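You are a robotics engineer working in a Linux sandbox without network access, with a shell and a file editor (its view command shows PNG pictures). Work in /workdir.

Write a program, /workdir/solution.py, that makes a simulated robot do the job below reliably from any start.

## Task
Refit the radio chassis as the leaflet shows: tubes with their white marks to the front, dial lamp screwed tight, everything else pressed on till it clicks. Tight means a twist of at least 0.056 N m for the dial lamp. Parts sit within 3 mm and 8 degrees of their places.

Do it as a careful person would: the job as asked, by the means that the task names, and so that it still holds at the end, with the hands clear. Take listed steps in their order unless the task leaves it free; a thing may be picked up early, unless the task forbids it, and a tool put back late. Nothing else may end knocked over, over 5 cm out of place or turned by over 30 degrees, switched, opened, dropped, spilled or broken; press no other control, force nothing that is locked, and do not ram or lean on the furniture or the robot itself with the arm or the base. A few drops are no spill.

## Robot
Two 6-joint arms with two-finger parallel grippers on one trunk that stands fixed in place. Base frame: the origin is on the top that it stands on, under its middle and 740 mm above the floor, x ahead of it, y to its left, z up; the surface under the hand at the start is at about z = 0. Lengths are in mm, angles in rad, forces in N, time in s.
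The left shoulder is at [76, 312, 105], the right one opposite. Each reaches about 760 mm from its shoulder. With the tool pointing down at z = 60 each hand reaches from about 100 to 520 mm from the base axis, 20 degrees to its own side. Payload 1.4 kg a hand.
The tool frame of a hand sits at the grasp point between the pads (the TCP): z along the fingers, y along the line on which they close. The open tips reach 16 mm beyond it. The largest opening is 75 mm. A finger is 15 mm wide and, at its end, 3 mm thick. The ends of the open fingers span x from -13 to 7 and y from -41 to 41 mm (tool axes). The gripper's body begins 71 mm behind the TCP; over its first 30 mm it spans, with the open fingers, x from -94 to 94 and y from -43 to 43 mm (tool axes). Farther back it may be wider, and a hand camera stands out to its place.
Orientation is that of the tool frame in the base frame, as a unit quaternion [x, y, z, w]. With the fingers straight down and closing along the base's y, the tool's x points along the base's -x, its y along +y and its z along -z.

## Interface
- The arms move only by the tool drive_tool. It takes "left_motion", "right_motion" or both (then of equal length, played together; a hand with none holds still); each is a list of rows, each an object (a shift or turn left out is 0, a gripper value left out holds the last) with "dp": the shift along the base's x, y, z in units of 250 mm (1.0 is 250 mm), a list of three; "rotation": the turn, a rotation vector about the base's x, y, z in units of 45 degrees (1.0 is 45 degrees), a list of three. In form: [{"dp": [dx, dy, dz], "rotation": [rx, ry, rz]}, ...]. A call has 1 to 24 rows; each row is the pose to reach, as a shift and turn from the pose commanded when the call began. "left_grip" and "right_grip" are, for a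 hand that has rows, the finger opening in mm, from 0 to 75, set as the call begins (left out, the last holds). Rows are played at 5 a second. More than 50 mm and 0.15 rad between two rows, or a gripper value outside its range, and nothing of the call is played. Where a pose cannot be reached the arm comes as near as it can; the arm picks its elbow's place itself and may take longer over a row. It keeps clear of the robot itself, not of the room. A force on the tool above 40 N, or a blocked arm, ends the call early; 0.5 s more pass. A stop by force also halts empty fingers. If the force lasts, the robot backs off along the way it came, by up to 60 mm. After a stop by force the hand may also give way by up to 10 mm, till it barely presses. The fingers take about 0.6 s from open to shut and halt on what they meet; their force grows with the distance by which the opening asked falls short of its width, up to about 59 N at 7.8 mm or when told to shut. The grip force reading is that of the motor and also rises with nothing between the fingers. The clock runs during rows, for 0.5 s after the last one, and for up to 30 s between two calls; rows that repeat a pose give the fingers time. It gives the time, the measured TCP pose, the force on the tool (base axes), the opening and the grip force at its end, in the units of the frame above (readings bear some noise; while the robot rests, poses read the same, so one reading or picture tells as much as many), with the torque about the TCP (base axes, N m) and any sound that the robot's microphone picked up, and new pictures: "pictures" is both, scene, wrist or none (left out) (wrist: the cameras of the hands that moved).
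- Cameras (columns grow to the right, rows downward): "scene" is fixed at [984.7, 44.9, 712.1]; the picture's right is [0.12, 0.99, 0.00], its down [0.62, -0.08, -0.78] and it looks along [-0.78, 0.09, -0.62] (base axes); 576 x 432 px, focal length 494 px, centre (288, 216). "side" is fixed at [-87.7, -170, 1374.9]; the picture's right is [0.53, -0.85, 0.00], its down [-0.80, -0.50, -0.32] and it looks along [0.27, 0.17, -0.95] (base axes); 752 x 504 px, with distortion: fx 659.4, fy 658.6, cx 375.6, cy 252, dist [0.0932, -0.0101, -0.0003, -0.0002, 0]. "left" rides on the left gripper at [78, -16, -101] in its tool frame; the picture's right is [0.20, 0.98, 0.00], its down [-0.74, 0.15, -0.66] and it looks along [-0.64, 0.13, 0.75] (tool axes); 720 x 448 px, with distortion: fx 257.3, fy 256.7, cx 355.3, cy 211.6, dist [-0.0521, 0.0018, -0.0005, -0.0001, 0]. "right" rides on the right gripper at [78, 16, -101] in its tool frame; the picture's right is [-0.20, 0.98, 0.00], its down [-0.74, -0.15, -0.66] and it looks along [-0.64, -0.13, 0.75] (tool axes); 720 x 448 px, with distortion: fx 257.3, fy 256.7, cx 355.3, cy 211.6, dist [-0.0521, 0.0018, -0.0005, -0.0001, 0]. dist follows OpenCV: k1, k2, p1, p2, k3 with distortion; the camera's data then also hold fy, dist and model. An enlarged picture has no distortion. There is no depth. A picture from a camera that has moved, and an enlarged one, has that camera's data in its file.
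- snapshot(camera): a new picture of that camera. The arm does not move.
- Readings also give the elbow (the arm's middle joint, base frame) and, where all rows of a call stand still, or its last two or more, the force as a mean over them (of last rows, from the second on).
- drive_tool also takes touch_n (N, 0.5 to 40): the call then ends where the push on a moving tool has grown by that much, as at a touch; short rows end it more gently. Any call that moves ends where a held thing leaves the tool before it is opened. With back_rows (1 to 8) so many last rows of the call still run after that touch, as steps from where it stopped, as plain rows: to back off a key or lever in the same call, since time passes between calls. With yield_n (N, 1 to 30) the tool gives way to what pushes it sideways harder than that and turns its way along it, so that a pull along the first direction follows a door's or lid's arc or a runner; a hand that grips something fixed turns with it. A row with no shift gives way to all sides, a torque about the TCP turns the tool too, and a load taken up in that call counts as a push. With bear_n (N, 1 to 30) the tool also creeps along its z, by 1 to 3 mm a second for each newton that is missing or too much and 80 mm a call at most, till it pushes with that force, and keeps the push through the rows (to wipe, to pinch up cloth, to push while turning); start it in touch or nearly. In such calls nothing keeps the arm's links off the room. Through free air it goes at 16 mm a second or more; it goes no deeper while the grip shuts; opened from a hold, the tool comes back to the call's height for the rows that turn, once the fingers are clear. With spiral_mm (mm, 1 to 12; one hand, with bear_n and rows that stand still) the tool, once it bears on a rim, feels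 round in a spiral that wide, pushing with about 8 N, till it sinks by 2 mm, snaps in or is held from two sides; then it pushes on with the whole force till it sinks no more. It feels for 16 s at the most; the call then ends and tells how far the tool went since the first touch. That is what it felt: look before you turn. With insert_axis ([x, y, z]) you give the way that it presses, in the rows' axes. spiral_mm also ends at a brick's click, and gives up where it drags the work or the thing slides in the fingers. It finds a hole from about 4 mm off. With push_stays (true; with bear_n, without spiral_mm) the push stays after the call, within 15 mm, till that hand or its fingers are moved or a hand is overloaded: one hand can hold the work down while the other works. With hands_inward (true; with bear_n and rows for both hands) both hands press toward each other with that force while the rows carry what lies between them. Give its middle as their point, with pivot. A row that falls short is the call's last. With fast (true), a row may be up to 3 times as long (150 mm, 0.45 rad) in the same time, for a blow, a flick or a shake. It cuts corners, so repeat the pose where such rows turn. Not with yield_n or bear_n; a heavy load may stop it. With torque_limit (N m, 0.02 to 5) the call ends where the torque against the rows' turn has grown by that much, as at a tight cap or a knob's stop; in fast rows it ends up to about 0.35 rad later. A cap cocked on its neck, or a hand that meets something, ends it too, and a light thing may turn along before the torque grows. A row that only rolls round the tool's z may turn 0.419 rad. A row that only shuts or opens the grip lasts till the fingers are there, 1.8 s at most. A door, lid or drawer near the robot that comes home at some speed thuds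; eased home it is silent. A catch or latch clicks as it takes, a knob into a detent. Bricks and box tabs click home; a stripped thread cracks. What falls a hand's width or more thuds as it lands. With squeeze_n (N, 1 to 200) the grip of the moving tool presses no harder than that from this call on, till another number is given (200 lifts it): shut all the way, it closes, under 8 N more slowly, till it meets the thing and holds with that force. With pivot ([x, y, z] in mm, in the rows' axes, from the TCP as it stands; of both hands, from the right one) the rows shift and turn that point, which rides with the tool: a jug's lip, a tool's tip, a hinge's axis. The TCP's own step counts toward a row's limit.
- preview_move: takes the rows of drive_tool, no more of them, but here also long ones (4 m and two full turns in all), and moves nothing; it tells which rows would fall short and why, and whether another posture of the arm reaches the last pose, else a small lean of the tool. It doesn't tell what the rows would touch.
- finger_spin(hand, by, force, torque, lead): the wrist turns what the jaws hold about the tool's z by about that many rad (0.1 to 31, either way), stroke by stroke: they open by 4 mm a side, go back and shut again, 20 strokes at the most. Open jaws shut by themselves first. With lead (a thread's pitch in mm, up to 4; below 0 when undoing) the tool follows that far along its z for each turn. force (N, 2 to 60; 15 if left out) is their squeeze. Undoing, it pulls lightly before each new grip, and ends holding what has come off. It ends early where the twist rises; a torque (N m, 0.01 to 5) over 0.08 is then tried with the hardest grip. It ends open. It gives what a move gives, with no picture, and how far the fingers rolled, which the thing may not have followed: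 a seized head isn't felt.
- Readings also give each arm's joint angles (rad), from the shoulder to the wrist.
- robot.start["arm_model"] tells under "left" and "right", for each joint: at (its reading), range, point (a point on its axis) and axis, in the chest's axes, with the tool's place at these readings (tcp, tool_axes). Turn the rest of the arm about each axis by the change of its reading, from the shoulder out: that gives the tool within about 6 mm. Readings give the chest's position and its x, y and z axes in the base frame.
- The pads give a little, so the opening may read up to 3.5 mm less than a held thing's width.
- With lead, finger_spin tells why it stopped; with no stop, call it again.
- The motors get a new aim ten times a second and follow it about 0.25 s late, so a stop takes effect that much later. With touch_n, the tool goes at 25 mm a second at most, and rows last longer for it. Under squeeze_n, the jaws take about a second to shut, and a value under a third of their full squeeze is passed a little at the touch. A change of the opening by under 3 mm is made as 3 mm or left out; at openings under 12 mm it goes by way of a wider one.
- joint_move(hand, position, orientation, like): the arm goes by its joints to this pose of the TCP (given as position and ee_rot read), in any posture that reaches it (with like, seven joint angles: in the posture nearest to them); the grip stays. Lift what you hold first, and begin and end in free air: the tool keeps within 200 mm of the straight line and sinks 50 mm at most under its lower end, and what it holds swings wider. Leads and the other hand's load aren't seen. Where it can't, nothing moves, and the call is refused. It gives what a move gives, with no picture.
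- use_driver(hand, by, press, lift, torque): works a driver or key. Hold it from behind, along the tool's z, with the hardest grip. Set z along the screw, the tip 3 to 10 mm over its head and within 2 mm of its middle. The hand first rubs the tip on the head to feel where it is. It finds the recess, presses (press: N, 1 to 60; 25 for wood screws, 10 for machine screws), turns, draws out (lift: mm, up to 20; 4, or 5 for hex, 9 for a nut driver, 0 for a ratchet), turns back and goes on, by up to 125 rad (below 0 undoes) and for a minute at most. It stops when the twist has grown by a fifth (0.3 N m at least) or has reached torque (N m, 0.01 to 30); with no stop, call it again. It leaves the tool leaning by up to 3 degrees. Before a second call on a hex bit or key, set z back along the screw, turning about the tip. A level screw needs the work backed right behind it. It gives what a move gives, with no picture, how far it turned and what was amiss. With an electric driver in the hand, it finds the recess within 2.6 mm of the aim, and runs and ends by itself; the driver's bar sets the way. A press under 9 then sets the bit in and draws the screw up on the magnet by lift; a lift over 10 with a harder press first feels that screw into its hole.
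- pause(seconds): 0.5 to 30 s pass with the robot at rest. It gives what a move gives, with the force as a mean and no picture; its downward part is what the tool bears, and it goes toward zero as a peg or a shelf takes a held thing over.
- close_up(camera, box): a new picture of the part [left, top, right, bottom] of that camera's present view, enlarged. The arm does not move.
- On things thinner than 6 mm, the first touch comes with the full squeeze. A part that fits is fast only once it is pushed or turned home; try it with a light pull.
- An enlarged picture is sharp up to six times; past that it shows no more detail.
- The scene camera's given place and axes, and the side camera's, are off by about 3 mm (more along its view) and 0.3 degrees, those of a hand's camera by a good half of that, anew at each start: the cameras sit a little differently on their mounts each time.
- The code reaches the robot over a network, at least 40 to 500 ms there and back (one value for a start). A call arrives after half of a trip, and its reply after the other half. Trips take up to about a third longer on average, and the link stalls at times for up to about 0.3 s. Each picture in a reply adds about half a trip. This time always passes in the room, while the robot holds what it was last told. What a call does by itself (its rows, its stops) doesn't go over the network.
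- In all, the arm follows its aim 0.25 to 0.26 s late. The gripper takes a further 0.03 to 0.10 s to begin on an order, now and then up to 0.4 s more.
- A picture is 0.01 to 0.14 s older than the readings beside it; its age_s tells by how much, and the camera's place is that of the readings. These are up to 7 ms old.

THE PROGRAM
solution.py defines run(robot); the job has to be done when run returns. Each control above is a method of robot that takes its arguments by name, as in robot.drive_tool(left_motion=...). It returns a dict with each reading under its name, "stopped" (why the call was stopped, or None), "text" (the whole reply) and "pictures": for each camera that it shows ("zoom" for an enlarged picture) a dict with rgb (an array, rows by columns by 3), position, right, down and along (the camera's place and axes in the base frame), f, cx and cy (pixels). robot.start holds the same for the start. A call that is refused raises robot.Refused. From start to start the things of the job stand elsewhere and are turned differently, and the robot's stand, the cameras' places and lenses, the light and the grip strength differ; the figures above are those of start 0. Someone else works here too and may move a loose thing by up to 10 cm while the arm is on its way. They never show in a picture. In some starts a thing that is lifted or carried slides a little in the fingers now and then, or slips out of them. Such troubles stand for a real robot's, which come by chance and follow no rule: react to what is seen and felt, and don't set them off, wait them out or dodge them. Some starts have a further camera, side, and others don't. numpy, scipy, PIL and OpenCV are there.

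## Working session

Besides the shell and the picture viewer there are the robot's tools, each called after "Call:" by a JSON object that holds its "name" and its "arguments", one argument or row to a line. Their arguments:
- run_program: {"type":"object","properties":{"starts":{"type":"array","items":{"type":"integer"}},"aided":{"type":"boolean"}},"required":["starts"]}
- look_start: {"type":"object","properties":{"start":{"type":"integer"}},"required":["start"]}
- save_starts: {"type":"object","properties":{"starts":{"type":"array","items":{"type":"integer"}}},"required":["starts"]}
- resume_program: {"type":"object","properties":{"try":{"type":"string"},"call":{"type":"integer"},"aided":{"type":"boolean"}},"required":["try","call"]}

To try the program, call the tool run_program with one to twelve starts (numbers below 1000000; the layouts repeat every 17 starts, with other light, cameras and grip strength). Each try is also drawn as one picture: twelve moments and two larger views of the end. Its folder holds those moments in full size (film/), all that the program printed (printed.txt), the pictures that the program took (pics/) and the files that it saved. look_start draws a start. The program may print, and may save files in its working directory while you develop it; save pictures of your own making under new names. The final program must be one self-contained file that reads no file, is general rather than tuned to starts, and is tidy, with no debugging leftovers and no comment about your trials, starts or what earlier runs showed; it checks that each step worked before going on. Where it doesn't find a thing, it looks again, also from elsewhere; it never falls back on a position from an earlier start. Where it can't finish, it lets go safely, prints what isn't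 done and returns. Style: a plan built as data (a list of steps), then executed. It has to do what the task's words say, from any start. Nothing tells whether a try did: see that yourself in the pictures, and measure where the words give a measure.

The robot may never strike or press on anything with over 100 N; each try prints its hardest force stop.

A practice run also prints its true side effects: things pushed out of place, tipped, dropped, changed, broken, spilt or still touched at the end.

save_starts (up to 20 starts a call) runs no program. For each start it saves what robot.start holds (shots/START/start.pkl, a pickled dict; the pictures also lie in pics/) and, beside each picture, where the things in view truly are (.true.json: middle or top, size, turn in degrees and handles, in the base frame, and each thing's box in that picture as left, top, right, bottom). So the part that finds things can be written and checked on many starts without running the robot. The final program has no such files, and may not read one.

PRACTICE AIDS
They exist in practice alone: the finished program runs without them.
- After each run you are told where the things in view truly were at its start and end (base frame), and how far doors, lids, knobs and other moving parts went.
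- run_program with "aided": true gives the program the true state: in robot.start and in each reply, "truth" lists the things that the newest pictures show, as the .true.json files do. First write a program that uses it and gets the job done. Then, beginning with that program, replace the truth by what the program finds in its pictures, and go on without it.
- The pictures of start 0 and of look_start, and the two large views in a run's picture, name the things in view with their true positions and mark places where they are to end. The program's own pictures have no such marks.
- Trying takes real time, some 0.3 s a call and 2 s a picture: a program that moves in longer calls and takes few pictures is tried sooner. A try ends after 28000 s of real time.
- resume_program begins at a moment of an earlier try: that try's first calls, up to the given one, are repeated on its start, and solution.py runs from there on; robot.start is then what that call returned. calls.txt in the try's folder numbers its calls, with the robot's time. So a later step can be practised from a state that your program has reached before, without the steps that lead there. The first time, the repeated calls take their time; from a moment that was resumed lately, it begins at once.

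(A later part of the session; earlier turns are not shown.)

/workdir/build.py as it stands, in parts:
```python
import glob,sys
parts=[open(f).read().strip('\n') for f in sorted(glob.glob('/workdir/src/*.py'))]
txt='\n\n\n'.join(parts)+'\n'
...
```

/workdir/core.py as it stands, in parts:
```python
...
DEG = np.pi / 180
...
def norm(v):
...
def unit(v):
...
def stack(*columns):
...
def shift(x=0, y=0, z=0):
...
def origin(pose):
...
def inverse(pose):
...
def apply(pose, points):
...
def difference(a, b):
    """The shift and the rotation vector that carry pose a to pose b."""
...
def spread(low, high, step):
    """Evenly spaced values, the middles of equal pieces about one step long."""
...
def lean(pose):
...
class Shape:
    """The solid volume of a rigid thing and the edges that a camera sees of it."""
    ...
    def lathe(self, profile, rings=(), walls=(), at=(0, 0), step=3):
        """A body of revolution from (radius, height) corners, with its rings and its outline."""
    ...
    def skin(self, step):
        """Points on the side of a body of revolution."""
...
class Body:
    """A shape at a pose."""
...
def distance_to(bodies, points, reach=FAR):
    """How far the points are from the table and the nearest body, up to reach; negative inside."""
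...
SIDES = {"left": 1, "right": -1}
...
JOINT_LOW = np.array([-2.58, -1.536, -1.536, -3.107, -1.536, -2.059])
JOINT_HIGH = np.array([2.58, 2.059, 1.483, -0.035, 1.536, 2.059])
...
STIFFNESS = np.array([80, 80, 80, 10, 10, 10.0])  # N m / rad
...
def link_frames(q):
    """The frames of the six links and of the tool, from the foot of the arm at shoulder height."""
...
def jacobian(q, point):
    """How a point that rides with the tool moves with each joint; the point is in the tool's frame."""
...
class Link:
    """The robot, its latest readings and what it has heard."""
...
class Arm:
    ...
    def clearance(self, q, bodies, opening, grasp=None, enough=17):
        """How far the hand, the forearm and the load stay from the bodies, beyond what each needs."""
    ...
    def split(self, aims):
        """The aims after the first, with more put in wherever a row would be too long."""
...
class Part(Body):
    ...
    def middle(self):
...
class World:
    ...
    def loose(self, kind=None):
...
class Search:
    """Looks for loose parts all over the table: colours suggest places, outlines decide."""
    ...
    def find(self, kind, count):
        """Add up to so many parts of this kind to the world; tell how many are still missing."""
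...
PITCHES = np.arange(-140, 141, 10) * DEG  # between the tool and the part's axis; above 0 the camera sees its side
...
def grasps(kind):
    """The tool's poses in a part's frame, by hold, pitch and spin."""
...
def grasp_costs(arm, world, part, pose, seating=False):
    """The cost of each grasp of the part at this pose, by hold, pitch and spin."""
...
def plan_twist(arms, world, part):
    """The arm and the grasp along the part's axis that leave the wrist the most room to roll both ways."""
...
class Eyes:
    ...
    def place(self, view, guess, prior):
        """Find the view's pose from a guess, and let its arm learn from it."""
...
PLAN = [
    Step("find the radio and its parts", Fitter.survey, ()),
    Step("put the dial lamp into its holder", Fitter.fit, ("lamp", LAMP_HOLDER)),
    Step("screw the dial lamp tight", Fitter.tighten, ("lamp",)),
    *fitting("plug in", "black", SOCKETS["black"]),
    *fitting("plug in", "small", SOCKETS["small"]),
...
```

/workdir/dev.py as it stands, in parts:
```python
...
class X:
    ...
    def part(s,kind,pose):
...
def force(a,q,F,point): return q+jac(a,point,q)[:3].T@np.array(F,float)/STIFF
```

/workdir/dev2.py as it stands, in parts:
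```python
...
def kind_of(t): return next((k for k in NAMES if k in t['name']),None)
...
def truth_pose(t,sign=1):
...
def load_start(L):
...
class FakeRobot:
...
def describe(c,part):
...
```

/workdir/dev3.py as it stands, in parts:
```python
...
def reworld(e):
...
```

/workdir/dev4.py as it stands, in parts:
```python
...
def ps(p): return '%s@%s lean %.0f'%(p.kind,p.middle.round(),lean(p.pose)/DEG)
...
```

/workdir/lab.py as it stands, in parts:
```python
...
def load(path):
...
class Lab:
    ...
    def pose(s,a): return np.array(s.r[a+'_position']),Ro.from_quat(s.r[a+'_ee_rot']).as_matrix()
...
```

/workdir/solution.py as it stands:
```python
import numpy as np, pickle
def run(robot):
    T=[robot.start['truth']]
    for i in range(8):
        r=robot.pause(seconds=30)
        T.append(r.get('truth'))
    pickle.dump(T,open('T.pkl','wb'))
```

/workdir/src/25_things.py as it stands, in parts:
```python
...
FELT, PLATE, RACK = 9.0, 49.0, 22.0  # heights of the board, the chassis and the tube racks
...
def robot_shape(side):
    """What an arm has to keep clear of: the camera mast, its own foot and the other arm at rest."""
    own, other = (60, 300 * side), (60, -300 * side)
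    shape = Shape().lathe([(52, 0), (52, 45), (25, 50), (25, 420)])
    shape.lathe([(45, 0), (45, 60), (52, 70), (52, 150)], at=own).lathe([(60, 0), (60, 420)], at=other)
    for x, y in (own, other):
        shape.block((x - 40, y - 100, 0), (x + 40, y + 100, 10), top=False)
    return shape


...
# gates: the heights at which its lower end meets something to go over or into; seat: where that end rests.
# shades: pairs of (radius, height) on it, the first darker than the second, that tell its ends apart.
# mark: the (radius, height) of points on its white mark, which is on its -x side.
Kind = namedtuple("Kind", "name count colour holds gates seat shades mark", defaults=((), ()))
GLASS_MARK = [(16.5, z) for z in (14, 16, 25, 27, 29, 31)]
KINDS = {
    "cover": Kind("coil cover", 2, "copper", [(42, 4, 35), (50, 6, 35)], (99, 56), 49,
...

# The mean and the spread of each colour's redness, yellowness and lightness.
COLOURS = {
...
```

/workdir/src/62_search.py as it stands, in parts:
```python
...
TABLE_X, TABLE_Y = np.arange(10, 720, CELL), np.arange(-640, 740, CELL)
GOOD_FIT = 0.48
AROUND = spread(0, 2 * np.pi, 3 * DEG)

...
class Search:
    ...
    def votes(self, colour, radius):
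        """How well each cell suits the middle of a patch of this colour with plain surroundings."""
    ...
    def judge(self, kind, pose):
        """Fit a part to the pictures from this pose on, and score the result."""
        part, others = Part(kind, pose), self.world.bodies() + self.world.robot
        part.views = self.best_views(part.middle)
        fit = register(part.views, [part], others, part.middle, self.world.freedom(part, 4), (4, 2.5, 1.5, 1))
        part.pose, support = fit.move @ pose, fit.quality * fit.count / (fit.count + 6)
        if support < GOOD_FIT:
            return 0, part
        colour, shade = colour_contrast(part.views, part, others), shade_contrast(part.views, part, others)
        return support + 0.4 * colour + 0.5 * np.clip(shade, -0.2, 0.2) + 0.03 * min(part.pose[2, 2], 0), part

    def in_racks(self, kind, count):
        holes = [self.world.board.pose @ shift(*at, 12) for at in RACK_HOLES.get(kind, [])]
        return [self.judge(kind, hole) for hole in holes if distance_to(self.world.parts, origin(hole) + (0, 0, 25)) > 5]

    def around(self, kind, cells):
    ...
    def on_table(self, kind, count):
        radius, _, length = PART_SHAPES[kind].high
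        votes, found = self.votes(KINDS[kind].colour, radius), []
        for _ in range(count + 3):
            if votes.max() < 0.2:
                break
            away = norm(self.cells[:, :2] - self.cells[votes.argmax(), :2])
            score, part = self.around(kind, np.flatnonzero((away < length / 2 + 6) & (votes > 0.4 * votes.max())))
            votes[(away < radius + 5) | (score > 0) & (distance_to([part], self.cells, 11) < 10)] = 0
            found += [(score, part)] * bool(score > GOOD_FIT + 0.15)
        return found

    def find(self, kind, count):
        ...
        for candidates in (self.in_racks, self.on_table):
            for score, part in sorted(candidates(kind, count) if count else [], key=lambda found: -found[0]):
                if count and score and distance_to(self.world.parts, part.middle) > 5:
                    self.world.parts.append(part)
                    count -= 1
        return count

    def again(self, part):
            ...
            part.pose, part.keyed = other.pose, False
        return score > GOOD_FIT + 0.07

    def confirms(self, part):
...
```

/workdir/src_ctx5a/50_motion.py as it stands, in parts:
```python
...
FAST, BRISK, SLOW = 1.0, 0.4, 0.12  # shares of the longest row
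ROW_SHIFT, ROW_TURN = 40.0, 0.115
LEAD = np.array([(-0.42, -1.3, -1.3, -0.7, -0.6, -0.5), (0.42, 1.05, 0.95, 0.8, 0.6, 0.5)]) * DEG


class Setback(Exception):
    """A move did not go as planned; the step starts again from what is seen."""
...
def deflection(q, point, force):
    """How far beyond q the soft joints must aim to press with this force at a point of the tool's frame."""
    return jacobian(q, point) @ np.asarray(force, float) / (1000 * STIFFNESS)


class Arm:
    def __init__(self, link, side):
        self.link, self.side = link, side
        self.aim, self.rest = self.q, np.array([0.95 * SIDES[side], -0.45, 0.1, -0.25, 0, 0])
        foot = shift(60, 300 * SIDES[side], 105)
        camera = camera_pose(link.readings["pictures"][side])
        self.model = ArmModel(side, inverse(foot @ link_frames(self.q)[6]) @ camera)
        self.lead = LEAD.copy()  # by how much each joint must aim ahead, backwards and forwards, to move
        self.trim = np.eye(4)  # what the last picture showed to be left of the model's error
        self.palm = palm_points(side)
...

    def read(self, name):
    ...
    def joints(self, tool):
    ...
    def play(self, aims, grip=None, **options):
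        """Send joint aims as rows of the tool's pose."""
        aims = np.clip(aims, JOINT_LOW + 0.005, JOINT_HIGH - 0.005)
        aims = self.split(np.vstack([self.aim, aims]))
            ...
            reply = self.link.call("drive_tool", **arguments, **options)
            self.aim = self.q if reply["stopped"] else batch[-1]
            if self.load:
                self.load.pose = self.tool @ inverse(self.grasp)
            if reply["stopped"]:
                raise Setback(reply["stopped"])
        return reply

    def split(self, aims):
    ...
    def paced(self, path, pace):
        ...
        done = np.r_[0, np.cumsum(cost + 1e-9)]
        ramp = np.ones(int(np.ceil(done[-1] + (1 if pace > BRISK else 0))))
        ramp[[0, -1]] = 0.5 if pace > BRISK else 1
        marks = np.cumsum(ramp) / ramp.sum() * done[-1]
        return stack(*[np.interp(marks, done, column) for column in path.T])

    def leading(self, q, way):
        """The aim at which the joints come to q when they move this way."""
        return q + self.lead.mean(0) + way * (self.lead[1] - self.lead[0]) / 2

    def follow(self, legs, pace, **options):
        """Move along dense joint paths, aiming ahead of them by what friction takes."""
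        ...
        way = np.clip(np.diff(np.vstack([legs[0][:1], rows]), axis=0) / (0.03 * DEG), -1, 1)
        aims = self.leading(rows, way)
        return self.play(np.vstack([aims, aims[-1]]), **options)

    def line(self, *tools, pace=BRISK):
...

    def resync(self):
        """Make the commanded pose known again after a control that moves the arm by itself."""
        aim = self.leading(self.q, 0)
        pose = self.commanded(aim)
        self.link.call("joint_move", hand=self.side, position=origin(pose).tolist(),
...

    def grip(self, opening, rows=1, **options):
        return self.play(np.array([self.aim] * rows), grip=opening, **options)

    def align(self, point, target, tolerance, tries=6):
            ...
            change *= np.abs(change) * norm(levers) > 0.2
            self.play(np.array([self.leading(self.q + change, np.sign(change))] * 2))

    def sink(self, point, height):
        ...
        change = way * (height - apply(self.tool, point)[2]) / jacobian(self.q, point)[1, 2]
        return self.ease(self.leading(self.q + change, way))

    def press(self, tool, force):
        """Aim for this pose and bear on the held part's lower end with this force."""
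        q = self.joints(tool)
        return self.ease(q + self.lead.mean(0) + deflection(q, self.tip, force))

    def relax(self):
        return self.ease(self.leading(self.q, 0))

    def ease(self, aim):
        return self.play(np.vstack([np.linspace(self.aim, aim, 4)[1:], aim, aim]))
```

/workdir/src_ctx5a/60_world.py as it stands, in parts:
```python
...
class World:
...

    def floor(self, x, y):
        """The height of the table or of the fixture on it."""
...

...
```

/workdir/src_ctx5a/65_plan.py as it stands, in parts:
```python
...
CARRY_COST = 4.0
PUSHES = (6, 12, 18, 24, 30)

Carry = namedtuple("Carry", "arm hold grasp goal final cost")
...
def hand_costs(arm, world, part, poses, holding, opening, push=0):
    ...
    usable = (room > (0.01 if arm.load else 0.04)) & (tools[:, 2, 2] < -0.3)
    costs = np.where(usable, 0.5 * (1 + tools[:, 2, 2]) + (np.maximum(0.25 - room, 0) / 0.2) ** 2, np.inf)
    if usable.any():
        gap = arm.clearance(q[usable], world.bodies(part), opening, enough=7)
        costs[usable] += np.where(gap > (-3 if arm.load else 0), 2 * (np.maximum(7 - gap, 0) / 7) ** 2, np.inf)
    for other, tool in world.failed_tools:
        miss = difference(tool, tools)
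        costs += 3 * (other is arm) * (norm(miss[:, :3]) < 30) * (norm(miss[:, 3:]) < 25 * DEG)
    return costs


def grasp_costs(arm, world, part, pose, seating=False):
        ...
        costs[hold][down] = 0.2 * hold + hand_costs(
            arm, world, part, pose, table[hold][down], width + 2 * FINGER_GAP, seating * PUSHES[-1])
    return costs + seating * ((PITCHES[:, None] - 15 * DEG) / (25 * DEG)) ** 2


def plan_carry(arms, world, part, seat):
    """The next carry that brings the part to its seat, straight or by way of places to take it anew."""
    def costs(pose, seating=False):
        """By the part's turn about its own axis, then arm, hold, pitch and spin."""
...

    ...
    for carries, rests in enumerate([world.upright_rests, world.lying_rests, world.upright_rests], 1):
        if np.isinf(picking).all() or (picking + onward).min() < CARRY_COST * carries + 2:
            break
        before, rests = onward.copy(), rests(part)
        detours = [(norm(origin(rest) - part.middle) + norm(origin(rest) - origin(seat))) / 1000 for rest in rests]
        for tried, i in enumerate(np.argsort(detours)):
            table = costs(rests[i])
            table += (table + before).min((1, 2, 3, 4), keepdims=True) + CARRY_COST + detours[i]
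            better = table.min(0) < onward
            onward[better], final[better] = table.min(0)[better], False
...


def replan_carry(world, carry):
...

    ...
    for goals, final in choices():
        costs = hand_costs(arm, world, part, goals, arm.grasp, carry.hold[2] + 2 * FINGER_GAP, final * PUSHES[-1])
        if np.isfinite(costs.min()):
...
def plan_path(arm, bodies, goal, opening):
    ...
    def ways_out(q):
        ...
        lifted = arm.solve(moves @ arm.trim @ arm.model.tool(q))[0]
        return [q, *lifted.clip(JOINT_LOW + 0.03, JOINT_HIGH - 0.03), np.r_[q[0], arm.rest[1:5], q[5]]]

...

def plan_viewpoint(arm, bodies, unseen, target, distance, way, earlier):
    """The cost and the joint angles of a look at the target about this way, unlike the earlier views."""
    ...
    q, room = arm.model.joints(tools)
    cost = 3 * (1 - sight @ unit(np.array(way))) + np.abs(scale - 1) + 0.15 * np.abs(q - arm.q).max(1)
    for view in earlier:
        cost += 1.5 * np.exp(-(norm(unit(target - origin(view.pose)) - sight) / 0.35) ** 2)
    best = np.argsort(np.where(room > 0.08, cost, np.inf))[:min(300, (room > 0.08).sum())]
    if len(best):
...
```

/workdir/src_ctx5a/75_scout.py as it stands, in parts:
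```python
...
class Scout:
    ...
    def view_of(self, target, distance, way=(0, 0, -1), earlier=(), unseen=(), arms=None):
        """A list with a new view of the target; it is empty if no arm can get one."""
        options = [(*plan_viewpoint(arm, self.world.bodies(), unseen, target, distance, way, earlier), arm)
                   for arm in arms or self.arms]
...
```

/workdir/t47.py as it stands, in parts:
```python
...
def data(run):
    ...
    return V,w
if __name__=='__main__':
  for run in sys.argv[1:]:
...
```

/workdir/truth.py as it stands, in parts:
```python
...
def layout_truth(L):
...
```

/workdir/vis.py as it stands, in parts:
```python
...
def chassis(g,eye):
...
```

```bash
cd /workdir; awk '$1>=362 && $1<=385' runs/016_start2/log.txt | cut -c1-175 | grep -v "stops so far: [0-9]*\(, the hardest at 40 N\)*$"; python3 t43.py 016_start2 374 378 -r
```

```text
 363  746   look r q0.63 n220 ch q0.68 n148 [ 0.7 -0.1 -1. ] [0.1 0.2 0.5]
 363  746       fit cover q0.67 n123 [ 0.3  0.  -0.5] [ 0.3 -0.4 -0.1] T[1. 1. 0.] z27 tilt 90 yaw 216.0
 365  748   look r q0.67 n156 ch q0.65 n127 [-0.1  0.1 -0.7] [ 0.   0.  -0.1]
 365  748       fit cover q0.68 n90 [0.2 0.7 0. ] [-0.3  0.4  0. ] T[ 0. -0.  0.] z27 tilt 90 yaw 216.0
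 367  750   look r q0.69 n154 ch q0.66 n125 [-0.1  0.3  0.5] [ 0.1  0.1 -0.1]
 367  750       fit cover q0.67 n92 [-0.  -0.2 -0.1] [-0.1  0.2  0.1] T[ 0. -0.  1.] z27 tilt 90 yaw 216.0
 369  752   look r q0.67 n155 ch q0.64 n127 [-0.2 -0.3  0. ] [-0.1 -0.  -0.1]
 369  752       fit cover q0.69 n94 [-0.  -0.1  0.1] [-0.2  0.3  0. ] T[ 1. -0.  1.] z27 tilt 90 yaw 216.0
 371  756     grip 0 -> 34.6
 372  756   look r q0.67 n168 ch q0.65 n140 [-0.2 -0.2 -0.1] [0.  0.1 0. ]
 372  756       fit cover q0.68 n75 [-1.3  2.5 -0.1] [-0.2  0.2 -0.1] T[ 1. -0.  1.] z27 tilt 90 yaw 214.0
 373  758 DELIVER real 1266 cpu 63
 375  762   look r q0.84 n84 ch q0.86 n11 [-0.4 -0.5  0.4] [ 0.  -0.2 -0.2]
 375  762       fit cover q0.75 n77 [-0.2 -0.1  0. ] [0.1 0.  0. ] T[1. 0. 1.] z58 tilt 91 yaw 110.0
 376  764    [drive_tool] stops so far: 2, the hardest at 40 N | stopped in row 3 (right hand): the force on the tool passed its limit at 40 N (the readings are from after the
 376  764 RECOVER real 1276 cpu 64
 378  767 DELIVER real 1283 cpu 64
 380  771   look r q0.68 n381 ch q0.68 n269 [-0.3  0.1 -0. ] [-0.1  0.3  0.2]
 380  771       fit cover q0.70 n153 [ 0.1 -0.1 -0.1] [ 0.  -0.  -0.1] T[ 1. -1.  0.] z69 tilt 90 yaw 202.0
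 382  773   look r q0.67 n280 ch q0.65 n203 [ 0.8  0.4 -0.2] [ 0.1 -0.  -0.1]
 382  773       fit cover q0.67 n154 [ 0.1 -0.1 -0.1] [-0.   0.1 -0.1] T[ 1. -0.  0.] z33 tilt 90 yaw 202.0
 383  775     hover 30.299999999999997 [0.5 0.5 5.1] [-0.1  0.3  0.2] T[ 0. -1.  1.] z33 tilt 90 yaw 202.0
 385  778     press -2 [-0.2 -0.6 -0.3] [-0.5  0.5  0. ] F [1.5 2.5 2.3] w 34.6 T[-0.  0.  0.] z27 tilt 91 yaw 202.0
374 r rows 18 q [ 34.5  -0.3  29.1 -29.9   4.9  97.8] aim-q [ 0.2  0.9 -4.1  3.6  1.5  0.2] lag 15 F [3.2, 0.9, -0.5] None
       [ 30.1  33.2 -15.3 -27.1  -3.6  -5.9] [413.  -88.7  63.5]
       [ 30.4  31.1 -12.7 -26.8  -3.    0.8] [400.2 -90.   66.7]
       [ 30.7  29.  -10.2 -26.8  -2.3   7.5] [388.5 -90.8  69.6]
       [ 31.   27.   -7.6 -26.8  -1.7  14.1] [377.1 -91.5  72.2]
       [ 31.3  24.9  -5.  -26.7  -1.   20.8] [366.1 -92.3  74.5]
       [ 31.6  22.8  -2.4 -26.7  -0.4  27.5] [355.7 -93.2  76.5]
       [ 31.9  20.7   0.2 -26.6   0.3  34.2] [345.6 -94.2  78. ]
       [ 32.2  18.5   2.8 -26.6   0.9  40.9] [336.1 -95.4  79.2]
       [ 32.5  16.4   5.4 -26.5   1.6  47.6] [327.1 -96.9  80. ]
       [ 32.8  14.3   8.  -26.5   2.2  54.3] [318.6 -98.7  80.3]
       [ 33.1  12.2  10.6 -26.4   2.8  61. ] [ 310.6 -100.8   80.3]
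       [ 33.4  10.1  13.3 -26.4   3.5  67.7] [ 303.  -103.4   79.9]
       [ 33.7   8.   15.9 -26.3   4.1  74.4] [ 296.  -106.4   79. ]
       [ 34.    5.9  18.5 -26.3   4.8  81.2] [ 289.3 -110.    77.8]
       [ 34.3   3.8  21.1 -26.2   5.4  87.9] [ 283.1 -114.1   76.2]
       [ 34.6   1.6  23.7 -26.2   6.1  94.6] [ 277.2 -118.7   74.3]
       [ 34.7   0.6  25.  -26.3   6.4  98. ] [ 274.9 -120.9   73.2]
       [ 34.7   0.6  25.  -26.3   6.4  98. ] [ 274.9 -120.9   73.2]
375 snapshot
376 r rows 3 q [ 34.8   2.3  34.  -36.2   4.8  98.2] aim-q [ 0.2  3.1 -3.6  0.9  1.7 -1.3] lag 13 F [-0.1, -0.9, 3.5] stopped in row 3 (right hand): the force
       [ 35.    3.1  30.3 -33.    6.   97.1] [ 270.8 -120.8   40.1]
       [ 35.    5.4  30.4 -35.3   6.5  96.9] [ 276.7 -118.3   28.9]
       [ 35.    5.4  30.4 -35.3   6.5  96.9] [ 276.7 -118.3   28.9]
377 r rows 5 q [ 34.8   2.3  33.9 -36.2   4.8  98.2] aim-q [-0.  -0.1 -0.1  0.   0.  -0. ] lag 1 F [-1.1, -0.2, -0.5] None
       [ 34.8   2.3  33.9 -36.2   4.8  98.2] [ 264.9 -121.9   29.3]
       [ 34.8   2.2  33.9 -36.2   4.8  98.2] [ 265.1 -121.7   29.7]
       [ 34.8   2.2  33.8 -36.1   4.8  98.2] [ 265.4 -121.6   30.1]
       [ 34.8   2.2  33.8 -36.1   4.8  98.2] [ 265.4 -121.6   30.1]
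       [ 34.8   2.2  33.8 -36.1   4.8  98.2] [ 265.4 -121.6   30.1]
378 r rows 4 q [ 34.6  -0.7  27.3 -27.1   4.8  98.1] aim-q [-0.1 -1.  -1.5  1.2  0.  -0.2] lag 11 F [-0.5, -0.1, -2.2] None
       [ 34.5  -0.1  30.4 -32.2   4.9  97.9] [ 270.  -120.    53.9]
       [ 34.5  -1.   28.2 -29.    4.9  97.9] [ 269.7 -120.4   67.3]
       [ 34.5  -1.7  25.8 -25.9   4.9  97.8] [ 269.3 -120.7   80.7]
       [ 34.5  -1.7  25.8 -25.9   4.9  97.8] [ 269.3 -120.7   80.7]
```

```bash
cd /workdir; python3 - <<'EOF'
def edit(name,*pairs):
    p='/workdir/src/'+name; s=open(p).read()
    for a,b in zip(pairs[::2],pairs[1::2]):
        assert s.count(a)==1,(name,a,s.count(a))
        s=s.replace(a,b)
    open(p,'w').write(s)
open('/workdir/ed.py','w').write('''def edit(name,*pairs):
    p='/workdir/src/'+name; s=open(p).read()
    for a,b in zip(pairs[::2],pairs[1::2]):
        assert s.count(a)==1,(name,a,s.count(a))
        s=s.replace(a,b)
    open(p,'w').write(s)
def redo(name,start,end,new):
    "replace from the text start up to (not including) the text end"
    p='/workdir/src/'+name; s=open(p).read(); assert s.count(start)==1,(start,s.count(start))
    i=s.index(start); j=s.index(end,i+1) if end else len(s)
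    open(p,'w').write(s[:i]+new+s[j:])
''')
edit('50_motion.py',
"LEAD = np.array([(-0.42, -1.3, -1.3, -0.7, -0.6, -0.5), (0.42, 1.05, 0.95, 0.8, 0.6, 0.5)]) * DEG\n",
"""MOST_LAG = 118.0  # an arm that is held back farther from its aim counts as blocked

# By how much each joint must aim ahead, backwards and forwards, to move against its friction.
LEAD = np.array([(-0.38, -1.1, -1.17, -0.75, -0.62, -0.5), (0.38, 0.92, 0.68, 0.78, 0.62, 0.5)]) * DEG
""",
'''    return jacobian(q, point) @ np.asarray(force, float) / (1000 * STIFFNESS)
''','''    return jacobian(q, point) @ np.asarray(force, float) / (1000 * STIFFNESS)


def lag(q, aim):
    return norm(origin(link_frames(aim)[6]) - origin(link_frames(q)[6]))


def leading(q, way):
    """The aim at which the joints come to q when they move this way."""
    return q + LEAD.mean(0) + way * (LEAD[1] - LEAD[0]) / 2
''',
"        self.lead = LEAD.copy()  # by how much each joint must aim ahead, backwards and forwards, to move\n","",
'''    def leading(self, q, way):
        """The aim at which the joints come to q when they move this way."""
        return q + self.lead.mean(0) + way * (self.lead[1] - self.lead[0]) / 2

''',"",
"JOINT_LOW + 0.005, JOINT_HIGH - 0.005","JOINT_LOW + 0.012, JOINT_HIGH - 0.012",
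'''            self.aim = self.q if reply["stopped"] else batch[-1]
            if self.load:
                self.load.pose = self.tool @ inverse(self.grasp)
            if reply["stopped"]:
                raise Setback(reply["stopped"])
        return reply
''','''            trouble = reply["stopped"] or ("out of reach" in reply["text"] and "a pose was out of reach")
            self.aim = self.q if trouble else batch[-1]
            if self.load:
                self.load.pose = self.tool @ inverse(self.grasp)
            if trouble:
                self.resync(leading(self.q, 0))
                raise Setback(trouble)
''',
'''        ramp = np.ones(int(np.ceil(done[-1] + (1 if pace > BRISK else 0))))
        ramp[[0, -1]] = 0.5 if pace > BRISK else 1
''','''        rows = np.arange(np.ceil(done[-1] + 0.5 + (pace > SLOW)))
        ramp = np.minimum(np.minimum((rows + 1) / 2, (len(rows) - rows) / 3), 1)
''',
'''        aims = self.leading(rows, way)
        return self.play(np.vstack([aims, aims[-1]]), **options)
''','''        aims = leading(rows, way)
        self.play(np.vstack([aims, aims[-1]]), **options)
''',
'''    def resync(self):
        """Make the commanded pose known again after a control that moves the arm by itself."""
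        aim = self.leading(self.q, 0)
''','''    def resync(self, aim):
        """Set the commanded pose outright; rows only shift it, so what they fell short by stays in it."""
''',
"        return self.play(np.array([self.aim] * rows), grip=opening, **options)","        self.play(np.array([self.aim] * rows), grip=opening, **options)",
"self.play(np.array([self.leading(self.q + change","self.play(np.array([leading(self.q + change",
"        return self.ease(self.leading(self.q + change, way))","        self.ease(leading(self.q + change, way))",
'''        """Aim for this pose and bear on the held part's lower end with this force."""
        q = self.joints(tool)
        return self.ease(q + self.lead.mean(0) + deflection(q, self.tip, force))
''','''        """Aim for this pose and bear down on the held part's lower end with this force."""
        q = self.joints(tool)
        beyond = deflection(q, self.tip, (0, 0, -force))
        self.ease(leading(q + beyond * min(1, MOST_LAG / lag(self.q, q + beyond)), 0))
''',
"        return self.ease(self.leading(self.q, 0))","        self.ease(leading(self.q, 0))",
"        return self.play(np.vstack([np.linspace(self.aim, aim, 4)[1:], aim, aim]))","        self.play(np.vstack([np.linspace(self.aim, aim, 4)[1:], aim, aim]))")
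edit('25_things.py',
'''    for x, y in (own, other):
''','''    shape.lathe([(55, 200), (55, 420)], at=(10, -225 * side))  # its elbow
    for x, y in (own, other):
''',
'''# shades: pairs''','''# push: the force that makes it click home; showing: the least score in a picture at a new and at a known place.
# shades: pairs''',
'"name count colour holds gates seat shades mark"','"name count colour holds gates seat push showing shades mark"')
from ed import redo
redo('25_things.py','KINDS = {','# The mean and','''OPAQUE, CLEAR = (0.76, 0.68), (0.62, 0.43)
KINDS = {
    "cover": Kind("coil cover", 2, "copper", [(42, 4, 35), (50, 6, 35)], (99, 56), 49, 24, OPAQUE,
                  shades=[((11, -0.7), (18.3, 9))]),
    "shield": Kind("tube shield", 2, "silver", [(58, 3, 39.5), (72, 5, 39.5)], (132, 82, 60), 49, 24, OPAQUE,
                   shades=[((20, 64), (20, 54)), ((20, 72), (20, 81))]),
    "large": Kind("large glass tube", 1, "brown", [(70, 0, 46), (97, 8, 29)], (60.5,), 49, 20, CLEAR, mark=GLASS_MARK),
    "small": Kind("small glass tube", 2, "brown", [(54, 0, 29), (62, 2, 29)], (60.5,), 49, 20, CLEAR, mark=GLASS_MARK),
    "black": Kind("black tube", 2, "black", [(48, 0, 25), (54, 4, 25)], (60.5,), 49, 20, OPAQUE,
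                  mark=[(16.4, 15), (16.4, 17), (12.8, 28), (12.8, 30), (12.8, 32), (12.8, 34)]),
    "knob": Kind("knob", 3, "cream", [(11, 6, 26), (11, 10, 26)], (74,), 65, 12, OPAQUE),
    "lamp": Kind("dial lamp", 1, "white", [(25, 6, 17), (25, 11, 17)], (67,), 56.3, 2, (0.66, 0.5),
                 shades=[((5.2, 7), (8.9, 24))]),
}

''')
edit('62_search.py',
"GOOD_FIT = 0.48\n","",
"        if support < GOOD_FIT:\n","        if support < 0.4:\n",
"0.03 * min(part.pose[2, 2], 0)","0.08 * min(part.pose[2, 2], 0)",
'''        return [self.judge(kind, hole) for hole in holes if distance_to(self.world.parts, origin(hole) + (0, 0, 25)) > 5]
''','''        found = [self.judge(kind, hole) for hole in holes if distance_to(self.world.parts, origin(hole) + (0, 0, 25)) > 5]
        return [(score, part) for score, part in found if score > np.mean(part.spec.showing)]
''',
'''            votes[(away < radius + 5) | (score > 0) & (distance_to([part], self.cells, 11) < 10)] = 0
            found += [(score, part)] * bool(score > GOOD_FIT + 0.15)
''','''            votes[away < radius + 5] = 0
            if score > part.spec.showing[0]:
                votes[distance_to([part], self.cells, 11) < 10] = 0
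                found.append((score, part))
''',
'''            for score, part in sorted(candidates(kind, count) if count else [], key=lambda found: -found[0]):
                if count and score and distance_to''','''            for _, part in sorted(candidates(kind, count) if count else [], key=lambda found: -found[0]):
                if count and distance_to''',
"        return score > GOOD_FIT + 0.07\n","        return score > part.spec.showing[1]\n")
edit('65_plan.py',
"PUSHES = (6, 12, 18, 24, 30)\n","",
'''    costs = np.where(usable, 0.5 * (1 + tools[:, 2, 2]) + (np.maximum(0.25 - room, 0) / 0.2) ** 2, np.inf)
''','''    usable &= lag(q, pressing) < MOST_LAG - 6
    costs = np.where(usable, 0.5 * (1 + tools[:, 2, 2]) + (np.maximum(0.25 - room, 0) / 0.2) ** 2, np.inf)
    costs += (np.maximum(lag(q, pressing) - 85, 0) / 20) ** 2 + world.mistrust(arm, tools)
''',
'''    for other, tool in world.failed_tools:
        miss = difference(tool, tools)
        costs += 3 * (other is arm) * (norm(miss[:, :3]) < 30) * (norm(miss[:, 3:]) < 25 * DEG)
''','',
"seating * PUSHES[-1])","seating * part.spec.push)",
"final * PUSHES[-1])","final * part.spec.push)",
"def plan_carry(arms, world, part, seat):","def plan_carry(arms, world, part, seat, due=True):",
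'''    """The next carry that brings the part to its seat, straight or by way of places to take it anew."""
''','''    """The next carry that brings the part to its seat, straight if it is due or by way of places to take it anew."""
''',
'''        if np.isinf(picking).all() or (picking + onward).min() < CARRY_COST * carries + 2:
            break
        before, rests = onward.copy(), rests(part)
''','''        before, rests = onward.copy(), rests(part)
        if carries == 1 and not due:
            onward[:] = np.inf
        if np.isinf(picking).all() or (picking + onward).min() < CARRY_COST * carries + 2:
            break
''',
"lifted.clip(JOINT_LOW + 0.03, JOINT_HIGH - 0.03)","lifted.clip(JOINT_LOW + 0.09, JOINT_HIGH - 0.09)",
"def plan_viewpoint(arm, bodies, unseen,","def plan_viewpoint(arm, world, unseen,",
'''    cost = 3 * (1 - sight @ unit(np.array(way))) + np.abs(scale - 1) + 0.15 * np.abs(q - arm.q).max(1)
''','''    cost = 3 * (1 - sight @ unit(np.array(way))) + np.abs(scale - 1) + 0.15 * np.abs(q - arm.q).max(1)
    cost, bodies = cost + world.mistrust(arm, tools), world.bodies()
''',
"np.where(room > 0.08, cost, np.inf))[:min(300, (room > 0.08).sum())]","np.where(room > 0.1, cost, np.inf))[:min(300, (room > 0.1).sum())]")
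edit('60_world.py',
'''    def floor(self, x, y):''','''    def mistrust(self, arm, tools):
        """A cost for the poses of an arm's tool that are like ones that have not worked."""
        misses = [difference(tool, tools) for other, tool in self.failed_tools if other is arm]
        return sum(3.0 * (norm(miss[:, :3]) < 30) * (norm(miss[:, 3:]) < 25 * DEG) for miss in misses)

    def may_roll_off(self, part):
        """Whether a part lies on its side across the board's edge."""
        x, y, _ = apply(part.pose, part.shape.skin(8)).T
        floor = self.floor(x, y)
        return lean(part.pose) > 45 * DEG and floor.min() < 1 and FELT - 1 < floor.max() < origin(part.pose)[2]

    def floor(self, x, y):''')
edit('75_scout.py',"plan_viewpoint(arm, self.world.bodies(), unseen,","plan_viewpoint(arm, self.world, unseen,")
EOF
python3 build.py; cat t20.py; cat build.py
```

```text
from dev2 import *
import sys
for L in map(int,sys.argv[2:]):
    w=truth_world(layout_truth(L),int(sys.argv[1])); link=Link(FakeRobot(load_start(L))); arms=[Arm(link,s) for s in SIDES]
    o='L%-2d'%L; t00=time.time()
    for p in w.parts: p.keyed=bool(p.spec.mark)
    for kind,at in STEPS:
        seat=w.seat(kind,at); t0=time.time()
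        c,p=min([(plan_carry(arms,w,p,seat),p) for p in w.loose(kind)],key=lambda o:o[0].cost)
        o+=' %s %.1f'%(kind[:2],c.cost)
        for i in range(5):
            if np.isinf(c.cost): break
            if '-v' in os.environ.get('V',''): print('%-6s'%kind,'%.1fs'%(time.time()-t0),describe(c,p))
            p.pose=c.goal; o+=c.arm.side[0]
            if c.final: break
            c=plan_carry(arms,w,p,seat)
        p.pose=seat; p.fitted=True
        if kind=='lamp': c=plan_twist(arms,w,p); o+=' tw %.1f%s'%(c.cost,c.arm.side[0])
    print(o,'t%.0f'%(time.time()-t00),flush=True)
import glob,sys
parts=[open(f).read().strip('\n') for f in sorted(glob.glob('/workdir/src/*.py'))]
txt='\n\n\n'.join(parts)+'\n'
open('/workdir/core.py','w').write(txt)
if len(sys.argv)>1: open('/workdir/solution.py','w').write(txt)
```

```bash
cd /workdir; cat > t49.py <<'EOF'
"worlds as surveyed -> worlds/L.pkl"
from t47 import *
os.makedirs('worlds',exist_ok=True)
for run in sys.argv[1:]:
    V,w=data(run); L=int(run.split('start')[1])%17; s=Search(w,V)
    miss={k:s.find(k,KINDS[k].count) for k in KINDS}
    for t in layout_truth(L):
        k=kind_of(t)
        if k and miss[k] and min([norm(p.middle-t['centre']) for p in w.parts if p.kind==k]+[99])>20: w.parts.append(Part(k,truth_pose(t))); print('added',k,t['centre'],t['tilt'])
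    pickle.dump(dict(board=w.board.pose,chassis=w.chassis.pose,leaflet=w.leaflet.pose,parts=[(p.kind,p.pose) for p in w.parts]),open('worlds/%d.pkl'%L,'wb'))
    print(L,[ps(p) for p in w.parts if w.may_roll_off(p)],[ps(p) for p in w.parts if p.kind=='knob' and lean(p.pose)>.7],flush=True)
EOF
cat > t20.py <<'EOF'
from dev4 import *
for L in map(int,sys.argv[1:]):
    w=reworld(pickle.load(open('worlds/%d.pkl'%L,'rb'))); link=Link(FakeRobot(load_start(L))); arms=[Arm(link,s) for s in SIDES]
    o='L%-2d'%L; t00=time.time()
    for p in w.parts: p.keyed=bool(p.spec.mark)
    for kind,at in STEPS:
        seat=w.seat(kind,at); t0=time.time()
        c,p=min([(plan_carry(arms,w,p,seat),p) for p in w.loose(kind)],key=lambda o:o[0].cost)
        o+=' %s %.1f'%(kind[:2],c.cost)
        for i in range(5):
            if np.isinf(c.cost): print('   NO PLAN',ps(p),p.pose[:3,2]); break
            if '-v' in os.environ.get('V',''): print('%-6s'%kind,'%.1fs'%(time.time()-t0),describe(c,p))
            p.pose=c.goal; o+=c.arm.side[0] if lean(c.goal)<.5 else c.arm.side[0].upper()
            if c.final: break
            c=plan_carry(arms,w,p,seat)
        p.pose=seat; p.fitted=True
        if kind=='lamp': c=plan_twist(arms,w,p); o+=' tw %.1f%s'%(c.cost,c.arm.side[0])
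    print(o,'t%.0f'%(time.time()-t00),flush=True)
EOF
(python3 t49.py 012_start{0,1,3,4,6,8} 016_start2 > a.txt &  python3 t49.py 012_start{9,10,11} 016_start{5,7,14} > b.txt; wait); cat a.txt b.txt; (python3 t20.py 0 1 2 3 4 5 6 > a.txt & python3 t20.py 7 8 9 10 11 14 > b.txt; wait); cat a.txt b.txt
```

```text
9 ['cover@[ 414. -299.   26.] lean 85', 'shield@[ 456. -127.   29.] lean 91', 'shield@[211.  64.  29.] lean 90'] []
10 ['cover@[214. -66.  27.] lean 88', 'shield@[ 474. -250.   29.] lean 90'] []
11 ['cover@[219.  39.  27.] lean 85', 'shield@[ 473. -138.   28.] lean 92'] []
5 ['shield@[ 435. -355.   29.] lean 90', 'shield@[ 439. -271.   30.] lean 89'] []
7 ['cover@[ 204. -398.   23.] lean 80', 'shield@[ 453. -300.   28.] lean 91', 'shield@[ 386. -380.   29.] lean 89'] []
14 ['cover@[ 463. -198.   27.] lean 84', 'shield@[ 381. -256.   24.] lean 88'] []Traceback (most recent call last):
  File "/workdir/t49.py", line 9, in <module>
    if k and miss[k] and min([norm(p.middle-t['centre']) for p in w.parts if p.kind==k]+[99])>20: w.parts.append(Part(k,truth_pose(t))); print('added',k,t['centre'],t['tilt'])
                                                                                                                        ^^^^^^^^^^
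NameError: name 'truth_pose' is not defined. Did you mean: 'truth_world'?
Traceback (most recent call last):
  File "/workdir/t20.py", line 3, in <module>
    w=reworld(pickle.load(open('worlds/%d.pkl'%L,'rb'))); link=Link(FakeRobot(load_start(L))); arms=[Arm(link,s) for s in SIDES]
                          ~~~~^^^^^^^^^^^^^^^^^^^^^^^^
FileNotFoundError: [Errno 2] No such file or directory: 'worlds/0.pkl'
Traceback (most recent call last):
  File "/workdir/t20.py", line 6, in <module>
    for kind,at in STEPS:
                   ^^^^^
NameError: name 'STEPS' is not defined
```

```bash
cd /workdir; python3 - <<'EOF'
from ed import *
redo('60_world.py','    def may_roll_off','    def floor(','''    def may_roll_off(self, part):
        """Whether a part lies on its side with its middle at or beyond the edge of what bears it."""
        (x, y, z), a = part.middle, spread(0, 2 * np.pi, 0.8)
        lowest = self.floor(x + 8 * np.cos(a), y + 8 * np.sin(a)).min()
        return lean(part.pose) > 45 * DEG and z - part.shape.high[0] > lowest + 3

''')
EOF
python3 build.py; sed -i '1s/^/from dev2 import STEPS\n/' t20.py; sed -i 's/^from t47 import \*/from t47 import *\nfrom dev2 import truth_pose/' t49.py
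(python3 t49.py 012_start{0,1,3,4,6,8} 016_start2 > a.txt &  python3 t49.py 012_start{9,10,11} 016_start{5,7,14} > b.txt; wait); cat a.txt b.txt; (python3 t20.py 0 1 2 3 4 5 6 > a.txt & python3 t20.py 7 8 9 10 11 14 > b.txt; wait); cat a.txt b.txt
```

```text
added knob [186.0, -289.0, 13.0] 94
0 ['shield@[ 202. -103.   33.] lean 91'] ['knob@[ 233. -227.   22.] lean 75', 'knob@[ 186. -289.   13.] lean 94']
1 [] []
3 [] []
4 ['cover@[ 420. -225.   26.] lean 89', 'shield@[427. -83.  27.] lean 101'] []
6 ['cover@[ 501. -207.   23.] lean 104'] []
added knob [130.0, -437.0, 10.0] 0
8 [] ['knob@[ 211. -386.   24.] lean 42']
2 ['cover@[224. -77.  26.] lean 83'] []
9 ['shield@[211.  64.  29.] lean 90'] []
10 ['cover@[214. -66.  27.] lean 88', 'shield@[ 474. -250.   29.] lean 90'] []
11 ['cover@[219.  39.  27.] lean 85', 'shield@[ 473. -138.   28.] lean 92'] []
5 [] []
7 ['cover@[ 204. -398.   23.] lean 80'] []
14 ['shield@[ 381. -256.   24.] lean 88'] []
   NO PLAN lamp@[267. 407.  17.] lean 81 [ 0.2 -1.   0.2]
   NO PLAN cover@[507.  65.  15.] lean 89 [-0.1  1.   0. ]
L0  la inf tw 0.2l bl 0.1l bl 0.1l sm 0.1l sm 0.1l la 0.1l co 10.1Rrl co inf sh 5.5rl sh 5.5rl kn 2.0r kn 1.7r kn 9.4Rr t14
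L1  la 0.7l tw 0.3l bl 0.1l bl 0.1l sm 0.1l sm 0.2l la 0.1l co 9.8Rrl co 11.2Llr sh 7.0rl sh 11.0Rrl kn 1.6l kn 2.0r kn 1.4r t18
L2  la 0.7l tw 0.4l bl 0.1l bl 0.1l sm 0.1l sm 0.3l la 0.1l co 4.8rl co 12.7Rrr sh 9.2Rr sh 11.0Rrl kn 1.7l kn 1.7r kn 1.7r t21
   NO PLAN shield@[ 599. -127.   20.] lean 91 [ 0.1 -1.  -0. ]
L3  la 0.7l tw 0.3l bl 0.1l bl 0.1l sm 0.1l sm 0.2l la 0.1l co 5.5rl co 5.0r sh 4.4r sh inf kn 0.7l kn 1.7r kn 1.0r t5
   NO PLAN cover@[357. -95.  26.] lean 89 [-0.6  0.8  0. ]
L4  la 0.7l tw 0.2l bl 0.1l bl 0.1l sm 0.1l sm 0.1l la 0.1l co 6.4rl co inf sh 4.9r sh 8.6Rl kn 1.3l kn 1.4l kn 1.3r t8
L5  la 0.7l tw 0.6l bl 0.1l bl 2.0l sm 1.1l sm 0.1l la 0.1l co 6.2rr co 5.2rr sh 5.6rr sh 7.4rl kn 0.7r kn 1.2r kn 1.2r t5
L6  la 0.7l tw 0.5l bl 0.1l bl 0.8l sm 0.5l sm 0.1l la 0.1l co 6.1ll co 10.2Rr sh 5.5r sh 11.0Rrl kn 1.4r kn 1.5r kn 1.3r t14
L7  la 0.7l tw 0.7l bl 0.1l bl 2.3l sm 1.4l sm 0.1l la 0.1l co 6.6rr co 5.7rr sh 5.3rr sh 12.5Rrl kn 1.7r kn 1.3r kn 1.3r t10
   NO PLAN cover@[ 308. -511.   17.] lean 90 [-1.  -0.1 -0. ]
   NO PLAN shield@[ 605. -403.   20.] lean 90 [ 0.4 -0.9 -0. ]
L8  la 0.7l tw 2.5l bl 0.1l bl 5.9r sm 7.7lr sm 3.1l la 0.9l co 9.1Rr co inf sh 8.8Rr sh inf kn 0.6r kn 1.3r kn 1.3r t7
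L9  la 0.7l tw 0.4l bl 0.1l bl 0.2l sm 0.1l sm 0.1l la 0.1l co 5.4rl co 9.4Rr sh 3.9r sh 8.7Ll kn 1.6r kn 1.3r kn 1.3r t12
   NO PLAN lamp@[301. 446.  18.] lean 76 [ 0.  -1.   0.2]
L10 la inf tw 0.3l bl 0.1l bl 0.1l sm 0.1l sm 0.3l la 0.1l co 5.8rl co 11.8Rrr sh 5.7rl sh 6.2rl kn 0.6l kn 2.3r kn 1.7r t11
   NO PLAN lamp@[301. 369.  17.] lean 79 [ 0.4 -0.9  0.2]
L11 la inf tw 0.4l bl 0.1l bl 0.6l sm 0.1l sm 0.1l la 0.1l co 4.8rl co 5.3rr sh 8.6Rr sh 11.0Rrl kn 1.7l kn 1.7r kn 1.4r t11
L14 la 0.7l tw 0.3l bl 0.1l bl 0.1l sm 0.1l sm 0.3l la 0.1l co 10.3Rll co 10.6Rrl sh 5.5ll sh 7.1rl kn 0.9l kn 1.2l kn 1.7r t14
```

```bash
cd /workdir; cat > t50.py <<'EOF'
from dev4 import *
def setup(L):
    w=reworld(pickle.load(open('worlds/%d.pkl'%L,'rb'))); link=Link(FakeRobot(load_start(L))); return w,[Arm(link,s) for s in SIDES]
def topview(w,c,half=130,k=2.2,extra=()):
    x,y=np.meshgrid(np.arange(c[0]+half,c[0]-half,-1/k),np.arange(c[1]+half,c[1]-half,-1/k),indexing='ij')
    P_=stack(x,y,130).reshape(-1,3); B=w.bodies()+[Body(Shape().lathe([(45,0),(45,130)],at=(60,s*300)),np.eye(4)) for s in(1,-1)]
    for _ in range(9): P_[:,2]-=distance_to(B,P_)
    im=cv2.applyColorMap((np.sqrt(P_[:,2].clip(0,130)/130)*255).astype(np.uint8).reshape(x.shape),cv2.COLORMAP_VIRIDIS)
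    px=lambda p:(int((c[1]+half-p[1])*k),int((c[0]+half-p[0])*k))
    for p in w.parts: cv2.circle(im,px(apply(p.pose,np.array([0,0,p.shape.high[2]]))),3,(0,0,255),-1)
    for pts,col in extra:
        for p in pts: cv2.circle(im,px(p),1,col,-1)
    return im
CASES=[(0,(267,407)),(0,(507,65)),(3,(599,-127)),(4,(357,-95)),(8,(308,-511)),(8,(605,-403)),(10,(301,446)),(11,(301,369))]
if __name__=='__main__':
  ims=[]
  for L,at in CASES:
    w,arms=setup(L); p=min(w.parts,key=lambda p:norm(p.middle[:2]-at)); print(L,ps(p),p.pose[:3,2])
    for arm in arms:
        c=grasp_costs(arm,w,p,p.pose); print('  ',arm.side,np.isfinite(c).sum(),[(int(h),int(PITCHES[i]/DEG),round(float(c[h,i].min()),1)) for h,i in zip(*np.nonzero(np.isfinite(c.min(2))))])
        for h,(hh,dd_,wd) in enumerate(p.spec.holds):
            tools=(p.pose@grasps(p.kind)[h]).reshape(-1,4,4); (q,_),room=arm.model.joints(shift(z=[[0],[42]])@tools); ok=(room.min(0)>.04)&(tools[:,2,2]<-.3)
            if ok.any(): print('      hold',h,'reachable',ok.sum(),'best gap',[arm.clearance(q[ok],w.bodies(p),wd+g,enough=7).max().round(1) for g in(10,6,3)])
    im=topview(w,at,k=1.4); cv2.putText(im,'L%d %s'%(L,p.kind),(5,15),0,.5,(255,255,255)); ims.append(im)
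  cv2.imwrite('v/cases.png',np.vstack([np.hstack(ims[:4]),np.hstack(ims[4:])]))
EOF
python3 t50.py
```

```text
0 lamp@[267. 407.  17.] lean 81 [ 0.2 -1.   0.2]
   left 0 []
      hold 0 reachable 121 best gap [np.float64(-7.7), np.float64(-6.7), np.float64(-5.6)]
      hold 1 reachable 116 best gap [np.float64(-7.5), np.float64(-5.7), np.float64(-4.7)]
   right 0 []
      hold 0 reachable 6 best gap [np.float64(-22.9), np.float64(-22.9), np.float64(-22.9)]
      hold 1 reachable 7 best gap [np.float64(-24.7), np.float64(-24.7), np.float64(-24.7)]
0 cover@[507.  65.  15.] lean 89 [-0.1  1.   0. ]
   left 0 []
      hold 0 reachable 79 best gap [np.float64(-5.4), np.float64(-4.2), np.float64(-2.8)]
      hold 1 reachable 82 best gap [np.float64(-2.9), np.float64(-1.8), np.float64(-0.8)]
   right 0 []
      hold 0 reachable 33 best gap [np.float64(-5.7), np.float64(-4.9), np.float64(-4.6)]
      hold 1 reachable 32 best gap [np.float64(-3.8), np.float64(-3.3), np.float64(-2.9)]
3 shield@[ 599. -127.   20.] lean 91 [ 0.1 -1.  -0. ]
   left 0 []
      hold 0 reachable 12 best gap [np.float64(-12.9), np.float64(-11.2), np.float64(-9.9)]
      hold 1 reachable 11 best gap [np.float64(-12.3), np.float64(-10.5), np.float64(-9.2)]
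   right 0 []
      hold 0 reachable 58 best gap [np.float64(-7.3), np.float64(-6.3), np.float64(-5.6)]
      hold 1 reachable 57 best gap [np.float64(-5.9), np.float64(-4.9), np.float64(-4.2)]
4 cover@[357. -95.  26.] lean 89 [-0.6  0.8  0. ]
   left 0 []
      hold 0 reachable 48 best gap [np.float64(-3.0), np.float64(-1.2), np.float64(-0.2)]
      hold 1 reachable 48 best gap [np.float64(-1.8), np.float64(-1.3), np.float64(-0.9)]
   right 0 []
      hold 0 reachable 109 best gap [np.float64(-2.2), np.float64(-1.2), np.float64(-0.2)]
      hold 1 reachable 106 best gap [np.float64(-0.1), np.float64(0.4), np.float64(0.7)]
8 cover@[ 308. -511.   17.] lean 90 [-1.  -0.1 -0. ]
   left 0 []
   right 0 []
      hold 0 reachable 103 best gap [np.float64(-2.4), np.float64(-1.8), np.float64(-1.0)]
      hold 1 reachable 104 best gap [np.float64(-0.5), np.float64(0.1), np.float64(0.4)]
8 shield@[ 605. -403.   20.] lean 90 [ 0.4 -0.9 -0. ]
   left 0 []
   right 0 []
      hold 0 reachable 35 best gap [np.float64(-3.1), np.float64(-2.6), np.float64(-2.2)]
      hold 1 reachable 33 best gap [np.float64(-1.6), np.float64(-1.1), np.float64(-0.7)]
10 lamp@[301. 446.  18.] lean 76 [ 0.  -1.   0.2]
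   left 0 []
      hold 0 reachable 136 best gap [np.float64(-7.0), np.float64(-7.0), np.float64(-5.5)]
      hold 1 reachable 129 best gap [np.float64(-7.9), np.float64(-6.1), np.float64(-4.6)]
   right 0 []
11 lamp@[301. 369.  17.] lean 79 [ 0.4 -0.9  0.2]
   left 0 []
      hold 0 reachable 113 best gap [np.float64(-5.9), np.float64(-6.0), np.float64(-5.9)]
      hold 1 reachable 109 best gap [np.float64(-5.8), np.float64(-6.3), np.float64(-5.6)]
   right 0 []
      hold 0 reachable 17 best gap [np.float64(-22.3), np.float64(-22.3), np.float64(-22.3)]
      hold 1 reachable 21 best gap [np.float64(-22.6), np.float64(-22.6), np.float64(-22.6)]
```

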